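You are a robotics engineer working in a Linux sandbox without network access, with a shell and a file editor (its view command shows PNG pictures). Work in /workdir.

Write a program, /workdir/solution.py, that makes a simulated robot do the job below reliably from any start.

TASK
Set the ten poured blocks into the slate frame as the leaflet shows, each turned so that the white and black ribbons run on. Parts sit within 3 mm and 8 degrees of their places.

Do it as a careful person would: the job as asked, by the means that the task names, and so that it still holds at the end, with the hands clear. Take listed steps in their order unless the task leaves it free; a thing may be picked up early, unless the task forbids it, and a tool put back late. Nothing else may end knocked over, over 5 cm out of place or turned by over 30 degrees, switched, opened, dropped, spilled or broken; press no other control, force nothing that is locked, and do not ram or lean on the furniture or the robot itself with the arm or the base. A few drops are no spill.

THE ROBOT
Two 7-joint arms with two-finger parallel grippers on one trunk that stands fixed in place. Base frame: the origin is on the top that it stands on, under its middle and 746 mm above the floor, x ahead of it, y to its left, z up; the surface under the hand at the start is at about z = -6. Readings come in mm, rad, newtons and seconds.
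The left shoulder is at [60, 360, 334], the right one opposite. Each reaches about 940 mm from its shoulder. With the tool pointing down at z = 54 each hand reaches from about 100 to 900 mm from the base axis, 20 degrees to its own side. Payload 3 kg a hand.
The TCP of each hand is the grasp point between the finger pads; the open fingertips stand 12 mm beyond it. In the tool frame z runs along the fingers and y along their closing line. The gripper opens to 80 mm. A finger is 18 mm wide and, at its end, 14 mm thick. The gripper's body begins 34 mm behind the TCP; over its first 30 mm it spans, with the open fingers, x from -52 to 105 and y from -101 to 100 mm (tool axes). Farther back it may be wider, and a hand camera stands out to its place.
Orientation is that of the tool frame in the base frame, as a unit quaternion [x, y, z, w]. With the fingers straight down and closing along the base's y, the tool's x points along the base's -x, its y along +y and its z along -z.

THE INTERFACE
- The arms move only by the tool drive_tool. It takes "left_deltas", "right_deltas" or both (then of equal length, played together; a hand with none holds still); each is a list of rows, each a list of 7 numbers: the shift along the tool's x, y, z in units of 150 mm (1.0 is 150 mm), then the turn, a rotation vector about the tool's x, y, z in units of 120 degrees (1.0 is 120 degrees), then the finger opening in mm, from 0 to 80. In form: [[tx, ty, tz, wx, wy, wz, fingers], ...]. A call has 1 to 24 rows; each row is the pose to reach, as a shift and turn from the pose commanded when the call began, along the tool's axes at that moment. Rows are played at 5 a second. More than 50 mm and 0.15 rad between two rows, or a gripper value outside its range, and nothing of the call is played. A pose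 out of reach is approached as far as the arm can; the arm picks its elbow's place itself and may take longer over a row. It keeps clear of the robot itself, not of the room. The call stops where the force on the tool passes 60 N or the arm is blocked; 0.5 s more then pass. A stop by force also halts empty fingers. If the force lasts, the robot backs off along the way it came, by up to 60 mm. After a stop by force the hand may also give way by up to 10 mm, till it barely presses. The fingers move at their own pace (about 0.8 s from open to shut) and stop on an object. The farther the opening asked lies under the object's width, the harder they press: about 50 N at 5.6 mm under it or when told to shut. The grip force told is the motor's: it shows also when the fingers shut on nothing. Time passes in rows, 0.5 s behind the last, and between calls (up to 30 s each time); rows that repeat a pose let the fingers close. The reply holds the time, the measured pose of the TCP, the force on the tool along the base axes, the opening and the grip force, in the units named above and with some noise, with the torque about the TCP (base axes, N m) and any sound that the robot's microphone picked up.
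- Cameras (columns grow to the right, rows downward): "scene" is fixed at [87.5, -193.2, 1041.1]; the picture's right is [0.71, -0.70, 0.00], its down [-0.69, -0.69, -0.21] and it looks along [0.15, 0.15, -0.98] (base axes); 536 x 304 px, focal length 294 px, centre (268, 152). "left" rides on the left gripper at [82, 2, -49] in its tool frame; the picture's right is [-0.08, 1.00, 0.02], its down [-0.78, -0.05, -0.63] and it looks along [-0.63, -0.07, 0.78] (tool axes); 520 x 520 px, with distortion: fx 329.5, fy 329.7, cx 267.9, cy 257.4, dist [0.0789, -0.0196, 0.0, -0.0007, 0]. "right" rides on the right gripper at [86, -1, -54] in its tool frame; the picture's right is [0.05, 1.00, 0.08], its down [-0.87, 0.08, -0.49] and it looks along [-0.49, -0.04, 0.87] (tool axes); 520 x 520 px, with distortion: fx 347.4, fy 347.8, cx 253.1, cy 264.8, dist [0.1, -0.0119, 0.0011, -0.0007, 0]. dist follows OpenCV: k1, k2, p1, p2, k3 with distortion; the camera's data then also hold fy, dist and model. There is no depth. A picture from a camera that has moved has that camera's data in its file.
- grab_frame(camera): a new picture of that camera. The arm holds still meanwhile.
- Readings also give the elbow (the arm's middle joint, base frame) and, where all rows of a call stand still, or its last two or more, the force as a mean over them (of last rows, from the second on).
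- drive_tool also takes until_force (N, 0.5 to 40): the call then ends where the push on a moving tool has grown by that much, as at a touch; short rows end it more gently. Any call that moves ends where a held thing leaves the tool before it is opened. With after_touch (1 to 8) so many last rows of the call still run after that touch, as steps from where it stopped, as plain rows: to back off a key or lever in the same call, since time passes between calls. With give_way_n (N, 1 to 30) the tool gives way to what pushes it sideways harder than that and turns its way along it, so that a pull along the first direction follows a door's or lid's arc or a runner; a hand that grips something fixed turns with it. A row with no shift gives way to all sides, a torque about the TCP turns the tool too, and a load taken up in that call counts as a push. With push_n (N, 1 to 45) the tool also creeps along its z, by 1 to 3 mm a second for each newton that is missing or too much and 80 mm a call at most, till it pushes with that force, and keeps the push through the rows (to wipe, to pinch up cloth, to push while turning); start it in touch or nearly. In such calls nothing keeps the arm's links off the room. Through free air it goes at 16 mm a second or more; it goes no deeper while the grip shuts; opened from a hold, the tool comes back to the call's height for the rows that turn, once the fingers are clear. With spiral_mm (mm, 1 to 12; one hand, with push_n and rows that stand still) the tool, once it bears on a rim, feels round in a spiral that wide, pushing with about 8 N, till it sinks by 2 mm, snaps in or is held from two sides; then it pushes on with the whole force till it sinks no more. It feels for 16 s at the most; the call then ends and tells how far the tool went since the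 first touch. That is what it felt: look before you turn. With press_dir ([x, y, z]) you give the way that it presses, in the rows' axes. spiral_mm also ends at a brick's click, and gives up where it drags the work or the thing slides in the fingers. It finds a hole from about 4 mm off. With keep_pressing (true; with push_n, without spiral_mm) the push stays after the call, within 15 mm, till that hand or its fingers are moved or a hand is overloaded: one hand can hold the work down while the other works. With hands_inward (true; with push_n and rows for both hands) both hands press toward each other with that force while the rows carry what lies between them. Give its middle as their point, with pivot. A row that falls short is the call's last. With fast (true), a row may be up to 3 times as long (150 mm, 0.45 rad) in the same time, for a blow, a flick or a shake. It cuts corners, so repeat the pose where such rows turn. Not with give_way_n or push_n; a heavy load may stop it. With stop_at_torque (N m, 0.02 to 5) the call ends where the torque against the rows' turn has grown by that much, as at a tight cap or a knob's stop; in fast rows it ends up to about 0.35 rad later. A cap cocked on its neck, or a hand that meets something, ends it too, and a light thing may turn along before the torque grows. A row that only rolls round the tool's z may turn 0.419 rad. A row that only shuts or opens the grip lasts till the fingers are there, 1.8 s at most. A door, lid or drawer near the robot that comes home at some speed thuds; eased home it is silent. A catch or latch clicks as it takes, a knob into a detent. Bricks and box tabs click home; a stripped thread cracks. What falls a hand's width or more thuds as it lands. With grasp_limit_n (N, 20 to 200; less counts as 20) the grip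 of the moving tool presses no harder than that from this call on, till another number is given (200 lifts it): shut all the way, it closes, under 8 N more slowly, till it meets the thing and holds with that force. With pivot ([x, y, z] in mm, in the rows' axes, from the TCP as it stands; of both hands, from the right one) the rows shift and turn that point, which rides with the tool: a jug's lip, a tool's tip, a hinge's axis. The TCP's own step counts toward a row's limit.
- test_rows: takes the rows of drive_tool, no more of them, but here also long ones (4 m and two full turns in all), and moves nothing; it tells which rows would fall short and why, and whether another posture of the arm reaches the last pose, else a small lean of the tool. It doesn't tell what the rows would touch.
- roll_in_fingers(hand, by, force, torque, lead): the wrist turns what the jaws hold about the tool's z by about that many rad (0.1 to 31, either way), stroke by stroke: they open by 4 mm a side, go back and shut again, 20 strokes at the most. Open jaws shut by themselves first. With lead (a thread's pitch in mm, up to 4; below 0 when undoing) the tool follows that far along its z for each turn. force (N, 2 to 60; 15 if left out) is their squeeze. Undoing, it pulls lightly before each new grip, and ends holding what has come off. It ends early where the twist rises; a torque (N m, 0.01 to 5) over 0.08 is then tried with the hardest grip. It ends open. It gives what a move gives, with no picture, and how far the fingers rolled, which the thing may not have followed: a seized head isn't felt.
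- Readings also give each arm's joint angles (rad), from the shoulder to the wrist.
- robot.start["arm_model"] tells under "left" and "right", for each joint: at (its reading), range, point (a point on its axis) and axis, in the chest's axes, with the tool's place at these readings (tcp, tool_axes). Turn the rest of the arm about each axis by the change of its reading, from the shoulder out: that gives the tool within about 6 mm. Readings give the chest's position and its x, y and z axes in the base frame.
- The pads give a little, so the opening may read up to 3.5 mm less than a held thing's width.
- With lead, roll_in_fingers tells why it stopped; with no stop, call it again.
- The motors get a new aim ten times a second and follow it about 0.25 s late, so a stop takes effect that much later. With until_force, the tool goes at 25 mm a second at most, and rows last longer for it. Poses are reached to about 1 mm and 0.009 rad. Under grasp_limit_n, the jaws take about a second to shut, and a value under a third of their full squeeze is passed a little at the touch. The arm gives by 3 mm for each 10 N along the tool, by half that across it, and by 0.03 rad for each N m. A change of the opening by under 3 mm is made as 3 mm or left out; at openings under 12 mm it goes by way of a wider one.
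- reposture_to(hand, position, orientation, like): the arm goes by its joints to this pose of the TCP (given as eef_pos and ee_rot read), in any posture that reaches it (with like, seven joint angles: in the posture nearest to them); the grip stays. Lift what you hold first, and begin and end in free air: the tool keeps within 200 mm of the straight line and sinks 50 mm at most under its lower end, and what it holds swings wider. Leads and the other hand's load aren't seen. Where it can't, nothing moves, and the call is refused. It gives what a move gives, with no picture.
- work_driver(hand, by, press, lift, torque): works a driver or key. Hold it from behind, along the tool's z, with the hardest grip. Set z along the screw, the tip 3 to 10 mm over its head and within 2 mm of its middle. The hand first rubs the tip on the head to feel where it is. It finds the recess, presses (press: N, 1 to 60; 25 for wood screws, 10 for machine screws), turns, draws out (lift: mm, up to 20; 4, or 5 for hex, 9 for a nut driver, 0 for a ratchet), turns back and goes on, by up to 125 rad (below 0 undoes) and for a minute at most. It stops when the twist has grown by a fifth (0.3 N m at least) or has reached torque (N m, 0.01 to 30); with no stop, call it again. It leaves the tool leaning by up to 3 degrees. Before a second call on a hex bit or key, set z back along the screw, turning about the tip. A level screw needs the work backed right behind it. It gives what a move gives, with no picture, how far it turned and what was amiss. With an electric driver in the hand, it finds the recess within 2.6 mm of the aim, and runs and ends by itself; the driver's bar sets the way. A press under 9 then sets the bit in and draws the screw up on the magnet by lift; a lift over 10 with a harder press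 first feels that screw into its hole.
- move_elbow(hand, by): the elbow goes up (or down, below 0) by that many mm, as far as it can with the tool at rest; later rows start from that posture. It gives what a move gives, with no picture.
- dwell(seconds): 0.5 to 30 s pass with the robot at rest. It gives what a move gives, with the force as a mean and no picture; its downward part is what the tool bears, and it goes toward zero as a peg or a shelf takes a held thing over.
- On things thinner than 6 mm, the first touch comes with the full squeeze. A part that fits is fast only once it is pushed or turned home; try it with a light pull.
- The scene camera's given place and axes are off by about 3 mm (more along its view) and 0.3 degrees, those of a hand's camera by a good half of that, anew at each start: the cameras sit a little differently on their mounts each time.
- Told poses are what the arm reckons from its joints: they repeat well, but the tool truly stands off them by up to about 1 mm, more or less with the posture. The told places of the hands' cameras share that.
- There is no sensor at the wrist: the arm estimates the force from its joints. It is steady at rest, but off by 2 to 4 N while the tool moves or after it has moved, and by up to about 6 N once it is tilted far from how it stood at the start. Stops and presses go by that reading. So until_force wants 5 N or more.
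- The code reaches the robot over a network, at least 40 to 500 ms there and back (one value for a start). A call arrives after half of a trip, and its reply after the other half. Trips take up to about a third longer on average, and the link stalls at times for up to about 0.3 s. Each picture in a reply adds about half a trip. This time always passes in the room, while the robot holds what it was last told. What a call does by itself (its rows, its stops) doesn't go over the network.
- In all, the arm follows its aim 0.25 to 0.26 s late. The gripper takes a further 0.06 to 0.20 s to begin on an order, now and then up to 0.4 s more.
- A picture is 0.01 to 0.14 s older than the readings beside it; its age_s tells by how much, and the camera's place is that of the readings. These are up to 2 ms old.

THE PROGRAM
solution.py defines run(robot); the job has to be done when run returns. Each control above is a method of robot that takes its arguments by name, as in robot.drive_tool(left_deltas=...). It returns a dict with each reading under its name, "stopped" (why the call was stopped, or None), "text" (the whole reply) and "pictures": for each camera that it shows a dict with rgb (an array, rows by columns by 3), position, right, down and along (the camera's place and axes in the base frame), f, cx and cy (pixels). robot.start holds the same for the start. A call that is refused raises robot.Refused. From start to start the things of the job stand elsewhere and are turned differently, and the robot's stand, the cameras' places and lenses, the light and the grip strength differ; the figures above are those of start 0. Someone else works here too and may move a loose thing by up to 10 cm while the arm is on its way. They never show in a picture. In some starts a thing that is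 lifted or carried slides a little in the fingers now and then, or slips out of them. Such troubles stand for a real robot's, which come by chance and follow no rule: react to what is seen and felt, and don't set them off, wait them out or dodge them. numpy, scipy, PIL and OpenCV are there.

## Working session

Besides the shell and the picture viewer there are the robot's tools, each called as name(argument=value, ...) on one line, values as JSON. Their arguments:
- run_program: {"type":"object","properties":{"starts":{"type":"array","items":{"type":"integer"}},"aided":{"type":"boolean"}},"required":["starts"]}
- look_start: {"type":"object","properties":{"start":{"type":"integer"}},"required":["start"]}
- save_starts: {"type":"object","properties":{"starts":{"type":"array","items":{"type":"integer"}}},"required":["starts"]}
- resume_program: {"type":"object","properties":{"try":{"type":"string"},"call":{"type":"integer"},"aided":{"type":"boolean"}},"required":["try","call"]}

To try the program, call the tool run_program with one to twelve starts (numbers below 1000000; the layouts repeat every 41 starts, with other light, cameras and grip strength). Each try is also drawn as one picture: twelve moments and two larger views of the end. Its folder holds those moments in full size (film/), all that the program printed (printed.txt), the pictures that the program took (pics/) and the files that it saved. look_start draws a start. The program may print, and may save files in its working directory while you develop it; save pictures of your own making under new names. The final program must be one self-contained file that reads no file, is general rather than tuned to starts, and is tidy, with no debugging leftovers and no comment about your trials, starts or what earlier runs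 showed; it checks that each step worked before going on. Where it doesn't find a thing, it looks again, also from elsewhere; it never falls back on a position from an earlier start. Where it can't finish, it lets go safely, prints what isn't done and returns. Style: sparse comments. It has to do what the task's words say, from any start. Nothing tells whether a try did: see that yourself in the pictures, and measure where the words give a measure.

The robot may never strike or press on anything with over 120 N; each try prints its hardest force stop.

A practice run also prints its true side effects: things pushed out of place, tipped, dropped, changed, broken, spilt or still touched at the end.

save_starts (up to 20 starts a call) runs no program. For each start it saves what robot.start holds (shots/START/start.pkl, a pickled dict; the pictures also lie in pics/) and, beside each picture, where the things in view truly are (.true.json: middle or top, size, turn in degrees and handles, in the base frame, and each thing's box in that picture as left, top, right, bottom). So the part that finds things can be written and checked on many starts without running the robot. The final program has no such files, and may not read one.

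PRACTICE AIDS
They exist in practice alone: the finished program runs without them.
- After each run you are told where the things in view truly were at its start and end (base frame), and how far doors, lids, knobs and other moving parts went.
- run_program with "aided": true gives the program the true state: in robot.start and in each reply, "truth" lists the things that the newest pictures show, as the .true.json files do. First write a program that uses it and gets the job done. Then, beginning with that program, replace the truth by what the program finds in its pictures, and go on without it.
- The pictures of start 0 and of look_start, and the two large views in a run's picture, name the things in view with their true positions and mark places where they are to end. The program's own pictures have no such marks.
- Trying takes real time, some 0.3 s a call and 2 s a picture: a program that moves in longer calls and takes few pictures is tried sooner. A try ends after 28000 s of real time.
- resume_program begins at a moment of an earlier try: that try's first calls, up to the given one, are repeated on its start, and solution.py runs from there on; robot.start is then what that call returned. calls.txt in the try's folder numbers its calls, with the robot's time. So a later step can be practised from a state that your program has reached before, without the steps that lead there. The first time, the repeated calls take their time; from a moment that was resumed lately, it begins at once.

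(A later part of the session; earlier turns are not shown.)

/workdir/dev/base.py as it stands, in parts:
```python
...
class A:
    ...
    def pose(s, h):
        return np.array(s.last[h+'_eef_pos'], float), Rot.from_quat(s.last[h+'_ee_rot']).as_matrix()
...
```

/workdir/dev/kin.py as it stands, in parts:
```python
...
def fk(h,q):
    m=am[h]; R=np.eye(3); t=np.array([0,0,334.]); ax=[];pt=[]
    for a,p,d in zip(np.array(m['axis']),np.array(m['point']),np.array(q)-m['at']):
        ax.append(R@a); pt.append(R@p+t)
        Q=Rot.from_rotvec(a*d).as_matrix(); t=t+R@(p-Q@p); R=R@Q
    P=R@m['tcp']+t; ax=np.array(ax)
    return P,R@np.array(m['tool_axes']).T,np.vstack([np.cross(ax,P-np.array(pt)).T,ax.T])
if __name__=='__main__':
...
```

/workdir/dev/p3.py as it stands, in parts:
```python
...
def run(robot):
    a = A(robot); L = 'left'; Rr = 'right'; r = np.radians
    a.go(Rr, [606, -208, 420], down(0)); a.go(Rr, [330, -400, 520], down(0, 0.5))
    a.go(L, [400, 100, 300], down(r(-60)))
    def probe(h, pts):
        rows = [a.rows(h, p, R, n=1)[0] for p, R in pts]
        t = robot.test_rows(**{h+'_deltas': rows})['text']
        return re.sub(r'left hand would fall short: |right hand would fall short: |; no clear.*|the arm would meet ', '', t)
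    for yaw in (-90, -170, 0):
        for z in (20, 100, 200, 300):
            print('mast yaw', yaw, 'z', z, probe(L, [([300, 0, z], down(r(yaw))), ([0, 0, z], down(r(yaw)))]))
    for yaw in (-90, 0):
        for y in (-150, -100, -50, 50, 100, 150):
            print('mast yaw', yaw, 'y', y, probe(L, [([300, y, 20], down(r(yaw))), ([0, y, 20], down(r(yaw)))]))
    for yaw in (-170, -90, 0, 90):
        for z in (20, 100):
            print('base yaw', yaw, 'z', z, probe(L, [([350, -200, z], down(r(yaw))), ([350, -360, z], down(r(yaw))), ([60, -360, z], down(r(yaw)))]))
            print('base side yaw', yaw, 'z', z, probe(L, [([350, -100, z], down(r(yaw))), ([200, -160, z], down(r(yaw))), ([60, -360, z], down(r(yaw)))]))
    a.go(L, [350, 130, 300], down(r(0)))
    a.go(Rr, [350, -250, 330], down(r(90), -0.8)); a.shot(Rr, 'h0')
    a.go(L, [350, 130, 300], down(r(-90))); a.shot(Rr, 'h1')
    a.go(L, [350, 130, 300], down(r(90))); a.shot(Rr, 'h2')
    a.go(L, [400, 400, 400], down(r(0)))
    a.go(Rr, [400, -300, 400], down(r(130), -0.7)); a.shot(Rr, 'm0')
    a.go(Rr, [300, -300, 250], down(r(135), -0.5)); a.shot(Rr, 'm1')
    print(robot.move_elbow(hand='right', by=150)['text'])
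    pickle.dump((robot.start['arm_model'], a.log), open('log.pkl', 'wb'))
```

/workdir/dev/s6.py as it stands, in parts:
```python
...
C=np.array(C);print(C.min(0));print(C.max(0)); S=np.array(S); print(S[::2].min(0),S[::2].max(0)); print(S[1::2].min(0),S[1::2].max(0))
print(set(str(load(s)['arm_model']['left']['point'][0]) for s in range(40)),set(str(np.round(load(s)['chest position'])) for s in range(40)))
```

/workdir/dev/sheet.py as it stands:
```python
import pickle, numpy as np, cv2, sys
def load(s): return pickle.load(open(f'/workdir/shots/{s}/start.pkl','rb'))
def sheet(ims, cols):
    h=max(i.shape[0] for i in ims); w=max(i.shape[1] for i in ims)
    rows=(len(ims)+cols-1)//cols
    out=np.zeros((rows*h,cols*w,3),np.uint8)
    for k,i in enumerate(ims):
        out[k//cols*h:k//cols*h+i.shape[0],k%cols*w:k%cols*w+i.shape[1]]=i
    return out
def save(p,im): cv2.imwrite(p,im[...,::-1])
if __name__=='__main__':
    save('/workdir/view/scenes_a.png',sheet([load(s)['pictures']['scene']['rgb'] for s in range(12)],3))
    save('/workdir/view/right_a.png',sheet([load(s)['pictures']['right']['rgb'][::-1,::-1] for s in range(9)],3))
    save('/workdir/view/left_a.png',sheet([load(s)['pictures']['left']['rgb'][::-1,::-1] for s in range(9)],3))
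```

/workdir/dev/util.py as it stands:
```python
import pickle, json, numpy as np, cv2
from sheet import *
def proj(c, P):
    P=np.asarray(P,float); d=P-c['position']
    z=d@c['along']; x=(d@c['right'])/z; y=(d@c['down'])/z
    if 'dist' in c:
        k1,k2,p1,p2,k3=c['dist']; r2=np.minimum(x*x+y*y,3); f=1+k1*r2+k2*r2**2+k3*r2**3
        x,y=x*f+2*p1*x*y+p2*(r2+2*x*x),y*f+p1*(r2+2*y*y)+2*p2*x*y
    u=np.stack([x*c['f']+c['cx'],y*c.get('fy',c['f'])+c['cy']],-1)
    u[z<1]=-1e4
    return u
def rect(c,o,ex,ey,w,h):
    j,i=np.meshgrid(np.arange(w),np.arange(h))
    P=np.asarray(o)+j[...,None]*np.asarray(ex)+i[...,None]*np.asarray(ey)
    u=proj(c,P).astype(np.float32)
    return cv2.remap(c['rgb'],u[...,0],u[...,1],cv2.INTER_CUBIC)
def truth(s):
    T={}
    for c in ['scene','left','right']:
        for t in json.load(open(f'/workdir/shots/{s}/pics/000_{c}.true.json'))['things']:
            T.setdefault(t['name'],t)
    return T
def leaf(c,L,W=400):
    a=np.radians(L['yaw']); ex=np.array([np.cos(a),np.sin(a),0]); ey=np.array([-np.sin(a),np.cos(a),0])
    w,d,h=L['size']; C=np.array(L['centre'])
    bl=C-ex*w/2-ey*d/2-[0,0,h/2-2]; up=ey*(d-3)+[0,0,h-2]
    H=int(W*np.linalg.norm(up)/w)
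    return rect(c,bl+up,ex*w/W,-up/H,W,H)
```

View /workdir/view/t.png

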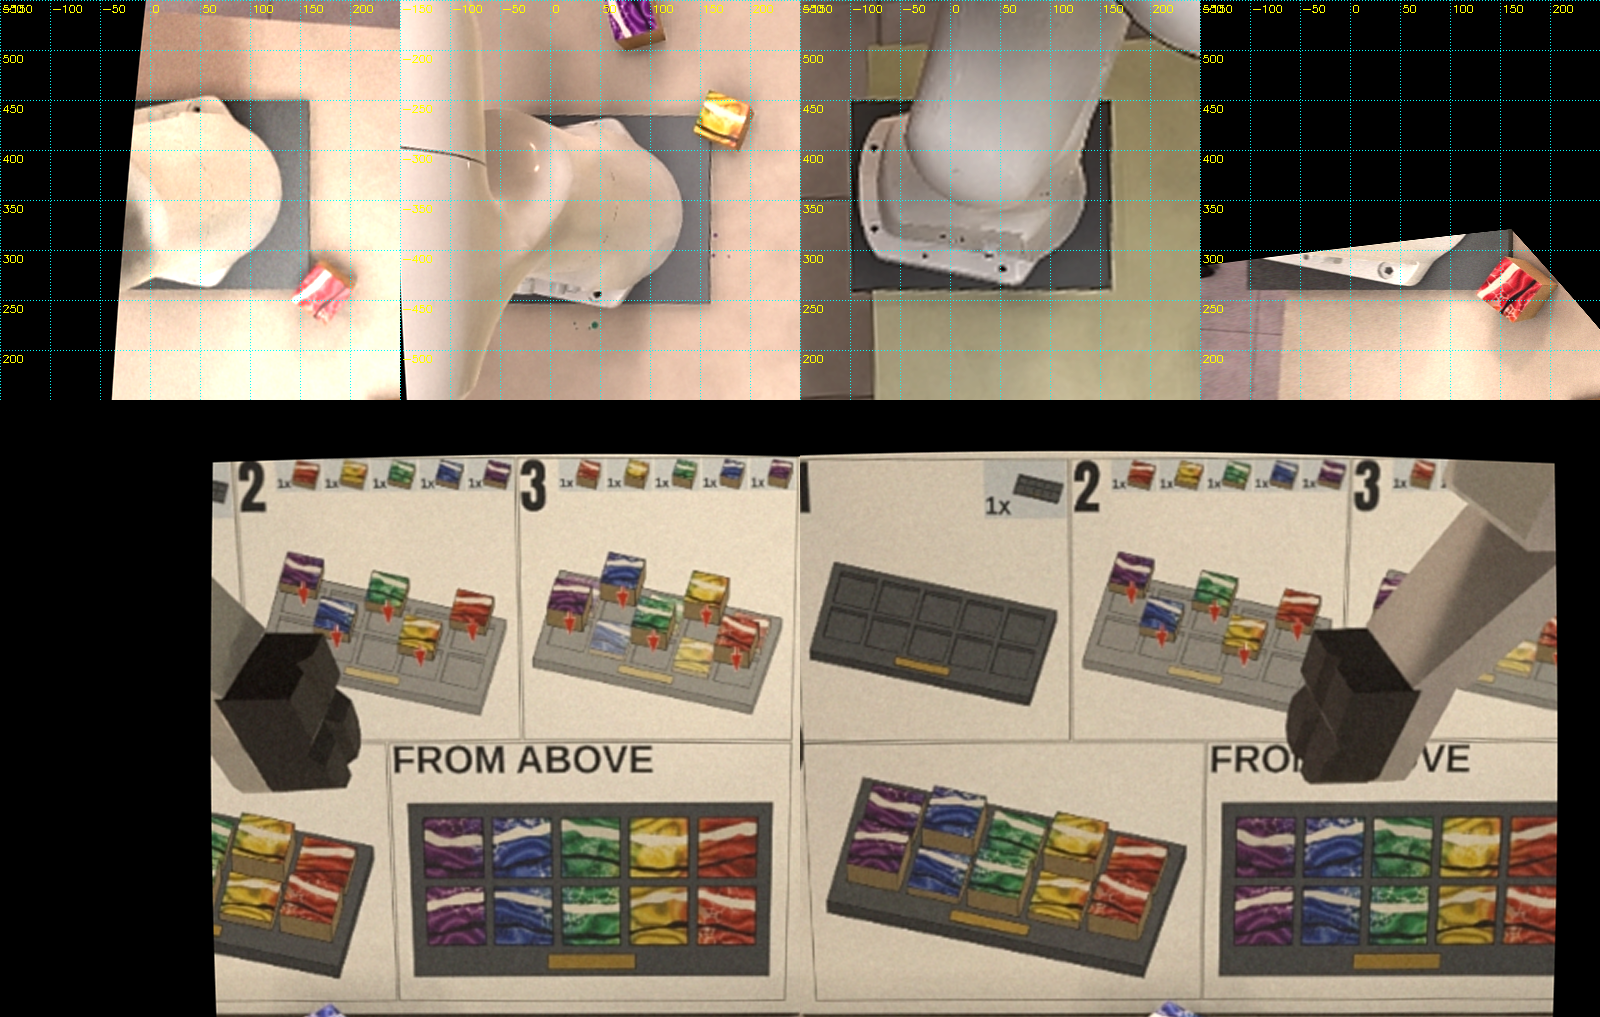

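```bash
mkdir -p /workdir/src; cd /workdir/src; cat > a_head.py <<'E'
"""Sets the ten poured blocks into the slate frame as the leaflet shows.

Lengths are in mm and angles in rad, in the base frame. A tool pose is [x, y, z, yaw, lean];
a positive lean raises the camera's side of the hand.
"""
from itertools import product

import cv2
import numpy as np
from scipy.optimize import least_squares
from scipy.spatial.transform import Rotation

HANDS = ("left", "right")

# Proportions of the set, in block widths. The frame's x runs along it, its y away from the brass plate.
LOW, TALL = 0.391, 0.719
RIM, FLOOR = 0.410, 0.232
SLAB = np.array([3.109, 1.5])
POCKET = 0.525
POCKETS = np.array([[1.172 * (column - 2), y] for column in range(5) for y in (0.734, -0.438)])
BRASS, BRASS_AT = np.array([0.765, 0.13]), np.array([0, -1.25])

# A block has the number of its pocket. The leaflet's steps: the low blocks chequerwise, then the tall ones.
STEPS = ((8, 7, 4, 3, 0), (9, 6, 5, 2, 1))
HEIGHTS = np.array([LOW if k in STEPS[0] else TALL for k in range(10)])

# Proportions of the leaflet, in its widths.
LEAFLET_DEPTH, LEAFLET_SLOPE, LEAFLET_HEIGHT = 0.458, 0.975, 0.632

TIP = 12.0


def wrap(angle):
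    return (angle + np.pi) % (2 * np.pi) - np.pi


def turn(yaw):
    c, s = np.cos(yaw), np.sin(yaw)
    return np.array([[c, -s, 0], [s, c, 0], [0, 0, 1]])


def tool_axes(pose):
    """The tool's axes as columns, for one pose or an array of them."""
    cy, sy, cl, sl = np.cos(pose[..., 3]), np.sin(pose[..., 3]), np.cos(pose[..., 4]), np.sin(pose[..., 4])
    entries = [-cy * cl, -sy, -cy * sl, -sy * cl, cy, -sy * sl, sl, 0 * sl, -cl]
    return np.stack(entries, -1).reshape(*pose.shape[:-1], 3, 3)


def raised(pose, by):
    return pose + np.array([0, 0, by, 0, 0])


def box_distance(points, centre, half, yaw=0.0):
    excess = np.abs((points - centre) @ turn(yaw)) - half
    return np.linalg.norm(np.maximum(excess, 0), axis=-1) + np.minimum(excess.max(-1), 0)


class Scene:
    """What is known of the things on the table."""

    def __init__(self):
        self.table = -5.0
        self.unit = 46.0      # a block's width
        self.frame = None     # x, y, yaw
        self.leaflet = None   # x, y of the middle of its front foot, yaw, width
        self.blocks = {}      # number: x, y, z of the middle of its underside, yaw

    def seat(self, k):
        x, y, yaw = self.frame
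        offset = turn(yaw) @ [*POCKETS[k], FLOOR] * self.unit
        return np.append(offset + [x, y, self.table], yaw)

    def block_box(self, k):
        half = np.array([1, 1, HEIGHTS[k]]) * self.unit / 2
        return self.blocks[k][:3] + [0, 0, half[2]], half, self.blocks[k][3]

    def frame_box(self):
        half = np.append(SLAB, RIM / 2) * self.unit
        return np.append(self.frame[:2], self.table + half[2]), half, self.frame[2]

    def boxes(self, without=None):
        boxes = [self.block_box(k) for k in self.blocks if k != without]
        return boxes + ([self.frame_box()] if self.frame is not None else [])

    def leaflet_distance(self, points):
        """Distance to the leaflet and to the wall, which may stand right behind it."""
        x, y, yaw, width = self.leaflet
        side, back, up = np.moveaxis((points - [x, y, self.table]) @ turn(yaw), -1, 0)
        face = np.maximum(up * np.cos(LEAFLET_SLOPE) - back * np.sin(LEAFLET_SLOPE), up - LEAFLET_HEIGHT * width)
        excess = np.stack([np.abs(side) - width / 2, np.maximum(face, -back)])
        wedge = np.linalg.norm(np.maximum(excess, 0), axis=0) + np.minimum(excess.max(0), 0)
        return np.minimum(wedge, LEAFLET_DEPTH * width - back)
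E
cat > b_motion.py <<'E'


# ---------------------------------------------------------------- arms and paths

# Balls (x, y, z, radius) that cover the hand and wrist in the tool's axes, and the robot's fixed parts.
HAND_BALLS = np.array([[0, y, z, 24] for y in range(-80, 81, 32) for z in (-57, -91)]
                      + [[-38, 0, -62, 19], [-38, 0, -72, 19], [88, 0, -66, 21], [55, 0, -84, 12],
                         [-22, 62, -135, 27], [0, 0, -140, 46], [0, 0, -192, 48], [0, 0, -243, 48]], float)
FOOT_BALLS = np.array([[60, 0, 10, 74], [0, 0, 0, 88]] + [[60, 0, z, 59] for z in range(70, 271, 40)], float)
MAST_BALLS = np.array([[0, 0, 10, 56], [0, 0, 45, 48]]
                      + [[18 - 0.21 * z, 0, z, 22] for z in (*range(120, 420, 25), *range(420, 1000, 45))], float)
MAST_PLATE = np.array([-17.0, 0, 95]), np.array([93.0, 26, 11])

ROOM_GAP, ROBOT_GAP = 10.0, -6.0
ROW_SHIFT, ROW_TURN = 45.0, 0.135


def finger_balls(opening):
    outline = [(x, out, 9, 3) for x in (-6, 0, 6) for out in (3, 11)]
    outline += [(x, out, z, 4) for x in (-5, 5) for out, z in ((11, -2), (14, -12), (19, -24))]
    return np.array([[x, side * (opening / 2 + out), z, r] for x, out, z, r in outline for side in (-1, 1)])


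def place_balls(balls, poses):
    return poses[..., None, :3] + balls[:, :3] @ np.swapaxes(tool_axes(poses), -1, -2)


def ball_gap(centres, radii, balls):
    """Smallest gap between each set of moving balls and the fixed ones."""
    flat, fixed = centres.reshape(-1, 3).astype(np.float32), balls.astype(np.float32)
    squares = (flat ** 2).sum(1)[:, None] - 2 * flat @ fixed[:, :3].T + (fixed[:, :3] ** 2).sum(1)
    gaps = (np.sqrt(np.maximum(squares, 0)) - fixed[:, 3]).min(1)
    return (gaps.reshape(centres.shape[:-1]) - radii).min(-1)


def row_count(start, end):
    step = end - start
    return np.maximum(np.linalg.norm(step[..., :3], axis=-1) / ROW_SHIFT, np.linalg.norm(step[..., 3:], axis=-1) / ROW_TURN)


class Arm:
    """Kinematics of one arm, for many postures at once."""

    LINK_RADII = np.array([60, 60, 62, 62, 60, 60, 60, 58, 55, 52, 52], float)

    def __init__(self, name, start):
        model, chest = start["arm_model"][name], np.array(start["chest position"])
        self.name = name
        self.at = np.array(model["at"])
        self.limits = np.array(model["range"]).T
        self.axis = np.array(model["axis"])
        self.point = np.array(model["point"]) + chest
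        self.tcp = np.array(model["tcp"]) + chest
        self.tool = np.array(model["tool_axes"]).T
        self.cross = np.array([np.cross(np.eye(3), axis) for axis in self.axis])
        self.base = self.point[0, :2]
        self.foot = FOOT_BALLS + [0, self.base[1], 0, 0]

    def forward(self, joints):
        rotation, shift = np.eye(3)[None], np.zeros((len(joints), 3))
        points, axes = np.empty((2, len(joints), 7, 3))
        for i, angle in enumerate((joints - self.at).T[:, :, None, None]):
            points[:, i], axes[:, i] = rotation @ self.point[i] + shift, rotation @ self.axis[i]
            cross = self.cross[i]
            rotation = rotation @ (np.eye(3) + np.sin(angle) * cross + (1 - np.cos(angle)) * (cross @ cross))
            shift = points[:, i] - rotation @ self.point[i]
        return rotation @ self.tcp + shift, rotation @ self.tool, points, axes

    def follow(self, joints, paths):
        """Joint angles along tool paths by least joint motion, as the robot moves, and each path's worst miss."""
        history, miss = [], np.zeros(len(paths))
        for poses in np.swapaxes(paths, 0, 1):
            wanted = tool_axes(poses)
            for _ in range(2):
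                tcp, tool, points, axes = self.forward(joints)
                error = np.hstack([poses[:, :3] - tcp, 100 * np.cross(tool, wanted, axis=1).sum(2)])
                jacobian = np.concatenate([np.cross(axes, tcp[:, None] - points), 200 * axes], 2)
                step = self.least_step(jacobian, error)
                bounded = np.clip(joints + step, *self.limits) - joints
                stuck = np.abs(bounded - step) > 1e-9
                if stuck.any():
                    bounded *= stuck
                    rest = error - np.einsum("nj,nji->ni", bounded, jacobian)
                    step = bounded + self.least_step(jacobian * ~stuck[..., None], rest)
                joints = np.clip(joints + step, *self.limits)
            miss = np.maximum(miss, np.linalg.norm(error, axis=1))
            history.append(joints)
        return np.stack(history, 1), miss

    @staticmethod
    def least_step(jacobian, error):
        square = np.swapaxes(jacobian, 1, 2) @ jacobian + 4 * np.eye(6)
        return np.clip((jacobian @ np.linalg.solve(square, error[..., None]))[..., 0], -0.5, 0.5)

    def balls(self, joints, carried):
        """Centres of the balls on the links, followed by those of the balls that the tool carries."""
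        tcp, tool, points, axes = self.forward(joints)
        shoulder, upper, elbow, wrist = points[:, 1], points[:, 2] - points[:, 1], points[:, 3], points[:, 5]
        back = axes[:, 4] * np.sign(np.sum(axes[:, 4] * (elbow - wrist), 1))[:, None]
        links = [shoulder + 68 * axes[:, 1], shoulder - 68 * axes[:, 1], shoulder + 0.4 * upper, shoulder + 0.8 * upper,
                 elbow + 55 * axes[:, 3], elbow - 55 * axes[:, 3], wrist + 270 * back,
                 wrist + 180 * back + 30 * axes[:, 5], wrist + 90 * back + 60 * axes[:, 5],
                 wrist + 75 * axes[:, 5], wrist]
        centres = np.hstack([np.stack(links, 1), tcp[:, None] + carried[:, :3] @ np.swapaxes(tool, 1, 2)])
        return centres, np.append(self.LINK_RADII, carried[:, 3])


class Route:
    def __init__(self, cost, waypoints, joints):
        self.cost, self.waypoints, self.joints = cost, waypoints, joints


class Planner:
    """Finds tool paths that the arm can follow clear of the room and of the robot itself."""

    STEPS_PER_LEG = 12

    def __init__(self, scene, arms):
        self.scene, self.arms = scene, arms
        self.random = np.random.default_rng(0)

    def fixed_gap(self, centres, radii):
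        feet = np.vstack([MAST_BALLS] + [arm.foot for arm in self.arms.values()])
        plate = (box_distance(centres, *MAST_PLATE) - radii).min(-1)
        return np.minimum(ball_gap(centres, radii, feet), plate + ROBOT_GAP)

    def room_gap(self, centres, radii):
        if self.scene.leaflet is None:
            return np.full(centres.shape[:-2], 1e3)
        return (self.scene.leaflet_distance(centres) - radii).min(-1)

    def hand_gap(self, pose, opening, without):
        """Gap that hand and fingers keep to everything but one block."""
        balls = np.vstack([HAND_BALLS, finger_balls(opening)])
        centres, radii = place_balls(balls, pose), balls[:, 3]
        gaps = [(box_distance(centres, *box) - radii).min() for box in self.scene.boxes(without)]
        return min(*gaps, (centres[:, 2] - radii).min() - self.scene.table,
                   self.room_gap(centres, radii) - ROOM_GAP + 2, self.fixed_gap(centres, radii) - ROBOT_GAP)

    def gaps(self, hand, joints, other_joints, loaded):
        arm, other = self.arms[hand], self.arms[HANDS[hand == "left"]]
        between = [[0, 0, 18, 0.75 * self.scene.unit]] if loaded else [[0, y, 0, 16] for y in (-36, 36)]
        centres, radii = arm.balls(joints, np.vstack([HAND_BALLS, between]))
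        links = len(arm.LINK_RADII)
        height = (centres[:, :links, 2] - radii[:links]).min(1) - self.scene.table
        room = np.minimum(self.room_gap(centres[:, 2:], radii[2:]), height - 60)
        other_centres, other_radii = other.balls(other_joints[None], HAND_BALLS)
        own = np.linalg.norm(centres[:, :4, None] - centres[:, None, links - 2:], axis=-1)
        robot = np.min([self.fixed_gap(centres[:, 3:], radii[3:]),
                        ball_gap(centres[:, 3:], radii[3:], np.column_stack([other_centres[0], other_radii])),
                        (own - radii[:4, None] - radii[links - 2:]).min((1, 2))], 0)
        return room - ROOM_GAP, robot - ROBOT_GAP

    def detours(self, hand, start, goal, count):
        """Pairs of poses to pass between start and goal: the straight way first, then ever wider ones."""
        base = self.arms[hand].base
        middle = (start + goal) / 2
        outward = (middle[:2] - base) / np.linalg.norm(middle[:2] - base)
        hub = np.array([*(base + 430 * outward), middle[2]])
        pairs = [(start + (goal - start) / 3, goal - (goal - start) / 3),
                 (np.r_[hub, start[3:]], np.r_[hub, goal[3:]]),
                 (np.r_[start[:2], max(start[2], 190), start[3:]], np.r_[goal[:2], max(goal[2], 190), goal[3:]])]
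        while len(pairs) < count:
            shares = np.sort(self.random.uniform(0, 1, (2, 2)), 0)[:, [0, 0, 0, 1, 1]]
            pair = start + (goal - start) * shares
            pair[:, :2] += self.random.normal(0, 1, (2, 2)) * self.random.choice([30, 70, 130])
            pair[:, 2] += self.random.choice([0, 0, 80, 200])
            pairs.append(pair)
        return pairs[:count]

    def routes(self, hand, trips, other_joints, loaded=False, detours=3):
        """For each trip (joints, start, goal, depth), the routes to goal that allow a descent by depth, best first."""
        owners, waypoints = [], []
        for i, (_, start, goal, depth) in enumerate(trips):
            short = wrap(goal[3] - start[3])
            for spin in (short, short - np.copysign(2 * np.pi, short)):
                if abs(spin) < 5.6:
                    end = np.r_[goal[:3], start[3] + spin, goal[4]]
                    for pair in self.detours(hand, start, end, detours):
                        owners.append(i)
                        waypoints.append([start, *pair, end, raised(end, -depth)])
        found = [[] for _ in trips]
        for first in range(0, len(owners), 150):
            batch = slice(first, first + 150)
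            joints = np.array([trips[i][0] for i in owners[batch]])
            for i, route in zip(owners[batch], self.rate(hand, joints, np.array(waypoints[batch]), other_joints, loaded)):
                if route:
                    found[i].append(route)
        return [sorted(routes, key=lambda route: route.cost) for routes in found]

    def rate(self, hand, joints, waypoints, other_joints, loaded):
        arm, steps = self.arms[hand], self.STEPS_PER_LEG
        shares = np.arange(1, steps + 1)[:, None] / steps
        paths = waypoints[:, :-1, None] + np.diff(waypoints, axis=1)[:, :, None] * shares
        history, miss = arm.follow(joints, paths.reshape(len(joints), -1, 5))
        history = np.concatenate([joints[:, None], history], 1)
        for n, way in enumerate(waypoints):
            if miss[n] > 8 or np.abs(np.diff(history[n], axis=0)).max() > 0.55:
                yield None
                continue
            room, robot = self.gaps(hand, history[n], other_joints, loaded)
            if room.min() < min(0, room[0] - 1) or robot.min() < min(0, robot[0] - 1):
                yield None
                continue
            slack = np.minimum(history[n] - arm.limits[0], arm.limits[1] - history[n]).min(1)
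            strain = 0.5 * np.maximum(25 - room, 0) + 0.5 * np.maximum(25 - robot, 0) + 120 * np.maximum(0.15 - slack, 0)
            strain += 60 * np.maximum(0.9 - history[n, :, 3], 0)
            cost = row_count(way[:-1], way[1:]).sum() + strain[steps // 2:].max() + strain[-1] + strain.mean()
            yield Route(cost, way[1:], history[n, 3 * steps])
E
cat > ../dev/plan_test.py <<'E'
import sys,time; sys.path.insert(0,'/workdir/dev')
from util import *
exec(open('/workdir/src/a_head.py').read()+open('/workdir/src/b_motion.py').read())
COL=['purple','blue','green','yellow','red']
def name(k): return ('low ' if k in STEPS[0] else 'tall ')+COL[k//2]+' block'
def scene_of(T):
    S=Scene(); F=T['slate frame']; S.unit=F['size'][0]/6.218; S.table=F['foot_top_z'][0]; S.frame=np.r_[F['centre'][:2],np.radians(F['yaw'])]
    L=T['leaflet']; a=np.radians(L['yaw']); S.leaflet=np.r_[np.array(L['centre'][:2])-turn(a)[:2,1]*L['size'][1]/2,a,L['size'][0]]
    for k in range(10):
        if name(k) in T: t=T[name(k)]; S.blocks[k]=np.r_[t['centre'][:2],S.table,np.radians(t['yaw'])]
    return S
def grasp(S,k,b,side,lean):
    depth=(0.195 if HEIGHTS[k]==LOW else 0.27)*S.unit
    yaw=b[3]+side*np.pi/2
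    return np.r_[b[:2]+6*np.sin(lean)*np.array([np.cos(yaw),np.sin(yaw)]),b[2]+HEIGHTS[k]*S.unit-depth+TIP*np.cos(lean)+9*abs(np.sin(lean)),yaw,lean]
if __name__=='__main__':
  for s in map(int,sys.argv[1:]):
    d=load(s); S=scene_of(truth(s)); arms={h:Arm(h,d) for h in HANDS}; P=Planner(S,arms); t0=time.time()
    park={}
    for h in HANDS:
        sg=1 if h=='left' else -1
        q=np.array(d[h+'_joint angles']); p=np.r_[d[h+'_eef_pos'],0,0]; o=HANDS[h=='left']
        for ang in (0.35,0,-0.4,-0.8,-1.1):
            g=np.r_[arms[h].base+300*np.array([np.cos(ang),sg*np.sin(ang)]),520,sg*ang,0]
            r=P.routes(h,[(q,p,g,0)],park[o][0] if o in park else np.array(d[o+'_joint angles']),detours=12)[0]
            if r: park[h]=(r[0].joints,g); break
        else: print('no park',h)
    out=f'{s} park{ang}'
    for k in STEPS[0]+STEPS[1]:
        if k not in S.blocks: continue
        res={}
        for leans,det in (((0,),3),((0,.3,-.2),10)):
          for h in HANDS:
            o=HANDS[h=='left']; q,p=park[h]; G=[]
            for side in range(4):
                for lean in leans:
                    g=grasp(S,k,S.blocks[k],side,lean); e=grasp(S,k,S.seat(k),side,lean)
                    G.append((g,e,P.hand_gap(g,S.unit+8,k)>1.5,P.hand_gap(raised(e,2),S.unit+6,k)>0))
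            zc=S.table+0.95*S.unit+12
            dz=lambda b: zc-b[2]
            A=[x for x in G if x[2]]
            R1=P.routes(h,[(q,p,raised(g,dz(S.blocks[k])),dz(S.blocks[k])) for g,e,_,_ in A],park[o][0],detours=det)
            B=[(r[0],x) for r,x in zip(R1,A) if r and x[3]]
            R2=P.routes(h,[(r.joints,r.waypoints[2],raised(x[1],dz(S.seat(k))),dz(S.seat(k))) for r,x in B],park[o][0],True,detours=det)
            c=[b[0].cost+r[0].cost for b,r in zip(B,R2) if r]
            res[h]=(sum(bool(r) for r in R1),min(c) if c else None)
          if any(v[1] for v in res.values()): break
        best=min([v[1] for v in res.values() if v[1]],default=None)
        if best: out+=f' {k}:{best:.0f}'+('*' if det>3 else '')
        else: out+=f' {k}:NONE{S.blocks[k][:2].astype(int)}picks{[v[0] for v in res.values()]}'
        S.blocks[k]=S.seat(k)
    print(out,'%.0fs'%(time.time()-t0),flush=True)
E
cd ..; export OMP_NUM_THREADS=1; (python3 dev/plan_test.py $(seq 0 2 39) > /tmp/p0.txt 2>&1 &  python3 dev/plan_test.py $(seq 1 2 39) > /tmp/p1.txt 2>&1; wait); sort -n /tmp/p0.txt /tmp/p1.txt
```

```text
0 park0.35 8:73 7:19 4:32 3:33 0:27 9:58 6:40 5:20 2:36 1:56 2s
1 park0.35 8:55 7:44* 4:33 3:37 0:36* 9:NONE[93 31]picks[0, 0] 6:39 5:24 2:51 1:42 2s
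2 park0.35 8:21 7:44 4:40 3:24 0:40 9:23 6:27 5:72 2:28 1:42 1s
3 park0.35 8:23 7:39 4:28 3:45 0:40 9:22 6:25 5:25 2:32 1:41 2s
4 park0.35 8:70 7:46 4:21 3:33 0:NONE[105   1]picks[0, 0] 9:32 6:23 5:36 2:36 1:55 1s
5 park0.35 8:27 7:42 4:50 3:36 0:23 9:22 6:34 5:83* 2:30 1:37 2s
6 park-0.4 8:50 7:48 4:21 3:NONE[105 -32]picks[0, 0] 0:77 9:NONE[  0 150]picks[0, 0] 6:24 5:30 2:38* 1:34* 3s
7 park-0.4 8:22 7:42 4:39* 3:32 0:31 9:21 6:17 5:22 2:52 1:39 2s
8 park-0.8 8:17 7:20 4:46 0:25 9:140 6:27 1:NONE[574 518]picks[12, 0] 2s
9 park0.35 8:30 7:31 4:31 3:29 0:22 9:32 6:77 5:34 2:31 1:33 2s
10 park0.35 8:36 7:43 4:41* 3:52 0:37 9:31 6:42 5:26 2:49 1:46 2s
11 park-0.4 8:32 7:32 4:37 3:40 0:43 9:38 6:28 5:33 2:22 1:67 2s
12 park0.35 8:32 7:43 4:30 3:24 0:29 9:38 6:32 5:42 2:30 1:57 2s
13 park0.35 8:22 7:33 4:26 3:25 0:26 9:30 6:20 5:29 2:28 1:36 2s
14 park-0.4 8:24 7:38* 4:45 3:35 0:78 9:22 6:22 5:21* 2:30 1:27 3s
15 park-0.4 8:26 7:34 4:26 3:70* 0:53 9:36 6:30 5:50 2:42 1:26 2s
16 park0.35 8:25 7:38 4:37 3:33* 0:59 9:25 6:32 5:83* 2:39 1:25 2s
17 park-0.4 8:27 7:40 4:28 3:24 0:60 9:37 6:30 5:38 2:28 1:32 2s
18 park0.35 8:40 7:58 4:51 3:36 0:27 9:30 6:32 5:31 2:44 1:29 2s
19 park0.35 8:28 7:68 4:40 3:23 0:39 9:37 6:26 5:31 2:38 1:29 2s
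20 park0.35 8:40 7:40 4:23 3:35 0:33 9:41 6:25 5:66 2:38 1:27 1s
21 park-0.4 8:66* 7:47 4:30 3:23 0:33 9:60* 6:62 5:28 2:50 1:25 3s
22 park0.35 8:43 7:37 4:27 3:28 0:24 9:32 6:29 5:35 2:29 1:17 2s
23 park0.35 8:45 7:29 4:40 3:33 0:31 9:23 6:24 5:37 2:41 1:38 2s
24 park0.35 8:28 7:53 4:35 3:22 0:22 9:62 6:42 5:37 2:37 1:19 1s
25 park0.35 8:39 7:30 4:40 3:24 0:23 9:34 6:35 5:40 2:37 1:29 1s
26 park0.35 8:34 7:29 4:68 3:64 0:25 9:57 6:37 5:28 2:25 1:43* 1s
27 park0.35 8:21 7:21 4:61 3:31 0:38 9:17 6:39 5:62 2:43 1:26 1s
28 park0.35 8:26 7:23 4:30 3:32 0:33 9:33 6:25 5:44 2:45 1:52 1s
29 park-0.4 8:33 7:28 4:55 3:97 0:33 9:27 6:21 5:28 2:31 1:22* 2s
30 park0.35 8:84 7:63* 4:31 3:59 0:56 9:33 6:31 5:28 2:46 1:39 1s
31 park-0.4 8:29 7:35 4:24 3:37 0:NONE[-26 125]picks[0, 0] 9:33 6:29 5:41 2:40 1:32 1s
32 park0.35 8:22 7:30 4:41 3:33 0:35 9:36 6:45 5:34 2:48 1:28 1s
33 park0.35 8:45* 7:33 4:NONE[634 229]picks[0, 0] 3:28 0:43 9:37 6:36 5:33 2:26 1:30 2s
34 park0.35 8:NONE[151 555]picks[2, 0] 7:29* 4:76* 3:76* 0:35 9:121* 6:76 5:57* 2:48 1:27 4s
35 park0.35 8:39 7:24 4:35 3:34 0:28 9:23 6:34 5:17 2:40 1:44 1s
36 park0.35 8:30 7:24 4:19 3:35 0:29 9:62 6:39 5:43 2:33 1:38 2s
37 park0.35 8:NONE[62 93]picks[0, 0] 7:43 4:29 3:35 0:27 9:49* 6:38 5:19 2:38 1:41 1s
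38 park0.35 8:29 7:44 4:27 3:25 0:45 9:31 6:30 5:59* 2:47 1:NONE[108   3]picks[0, 0] 1s
39 park0.35 8:39 7:63 4:28 3:23 0:20 9:35 6:28 5:34 2:44 1:21 1s
```

```bash
cd /workdir; cat > dev/hard.py <<'E'
import sys; sys.path.insert(0,'/workdir/dev')
from plan_test import *
for s,k in ((1,9),(4,0),(6,3),(6,9),(31,0),(33,4),(37,8),(38,1)):
    d=load(s); S=scene_of(truth(s)); arms={h:Arm(h,d) for h in HANDS}; P=Planner(S,arms)
    print(s,k,S.blocks[k][:2],'yaw %.0f'%np.degrees(S.blocks[k][3]))
    for side in range(4):
        o=''
        for lean in (-.5,-.35,-.2,0,.2,.35,.5,.7):
            best=None
            for off in (-10,0,10):
                g=grasp(S,k,S.blocks[k],side,lean); g[:2]+=off*turn(g[3])[:2,0]
                balls=np.vstack([HAND_BALLS,finger_balls(S.unit+8)]); c=place_balls(balls,g); r=balls[:,3]
                v=(min((box_distance(c,*b)-r).min() for b in S.boxes(k)),(c[:,2]-r).min()-S.table,P.room_gap(c,r),ball_gap(c,r,np.vstack([MAST_BALLS]+[a.foot for a in arms.values()])),(box_distance(c,*MAST_PLATE)-r).min())
                if best is None or min(v)>min(best): best=v
            o+=' %5.0f%s'%(min(best),'btlrp'[int(np.argmin(best))])
        print('   ',int(np.degrees(wrap(g[3]))),o)
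E
python3 dev/hard.py
```

```text
1 9 [93. 31.] yaw -124
    -124     -1b    -3p   -10p   -18p   -21p   -20p   -25p   -35p
    -34    -25p   -20p   -19p   -19p   -14p    -7p     2p     8p
    55    -25p   -20p   -18p   -12p   -10p   -11p    -2p     7p
    145      2p    -7p   -14p   -19p   -19p   -24r   -25p   -35p
4 0 [105.   1.] yaw -9
    -9    -44r   -45r   -37r   -22p   -24p   -13p    -5p     9p
    81    -29r   -31r   -30r   -24r   -16r   -10r    -4r     3r
    171      0b     8p    -4p   -18p   -19p   -20p   -35r   -46r
    -99    -12b   -10r   -16r   -24r   -30r   -31r   -29r   -26r
6 3 [105. -32.] yaw -170
    -170      1b     6b    -1p    -6p   -12p   -23p   -28p   -32p
    -80    -28r   -23p   -17p    -2r    -0p     1p     7p    11t
    9    -28p   -23p   -14r    -2r    -1p    -2p     1p    10p
    99     10t    10p     8p    -2r   -17p   -23p   -28r   -38r
6 9 [  0. 150.] yaw 152
    152     11r    17r    22t    21t    22t    22t    22t    23t
    -117      8r    22t    22t    21t    22t    14r   -14r   -22r
    -27     22t    22t    22t    21t    22t    17r    11r     2r
    62    -14r    12r    20r    21t    22t    22t     8r   -28r
31 0 [-26. 125.] yaw -83
    -83      9t     9t     9t     8t     9t   -17r   -43r   -56r
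    6     -9r    -8p    -7p   -12r   -14r   -12r   -10r    -7r
    96    -43r   -36r   -24r    -4r     9t     9t     9t    10t
    -173    -10r   -12r   -14r   -12r    -7p    -8p    -9r   -11p
33 4 [634. 229.] yaw -125
    -125     -8l    -1l    -5l   -23l   -29l   -40l   -50l   -53l
    -35     10t    10t    10t     3l    -7l   -28l   -50l   -90l
    54    -50l   -40l   -29l   -15l    -5l    -1l    -8l   -35l
    145    -50l   -31l   -26l   -18l    -7l     2l    10t    10t
37 8 [62. 93.] yaw 12
    11    -33p   -28p   -25p   -12p     4p    10t    10t    10t
    102    -11p    -4p    -5p   -13p   -15p    -1p    10t    10t
    -168     10t    10t     4p   -12p   -25p   -28p   -33p   -27p
    -78     10t    10t     9t     9t     7p    -1r   -11p   -28p
38 1 [108.   3.] yaw 130
    130     15p     6p    -3p   -14p   -24p   -28p   -25p   -25p
    -140      6b    11p     2p    -8p   -18p   -18p   -23p   -25p
    -49    -25p   -28p   -24p   -14p    -3p     4p    10p    16p
    39    -23p   -18p   -12p    -2p    -1p     1p     9p    10b
```

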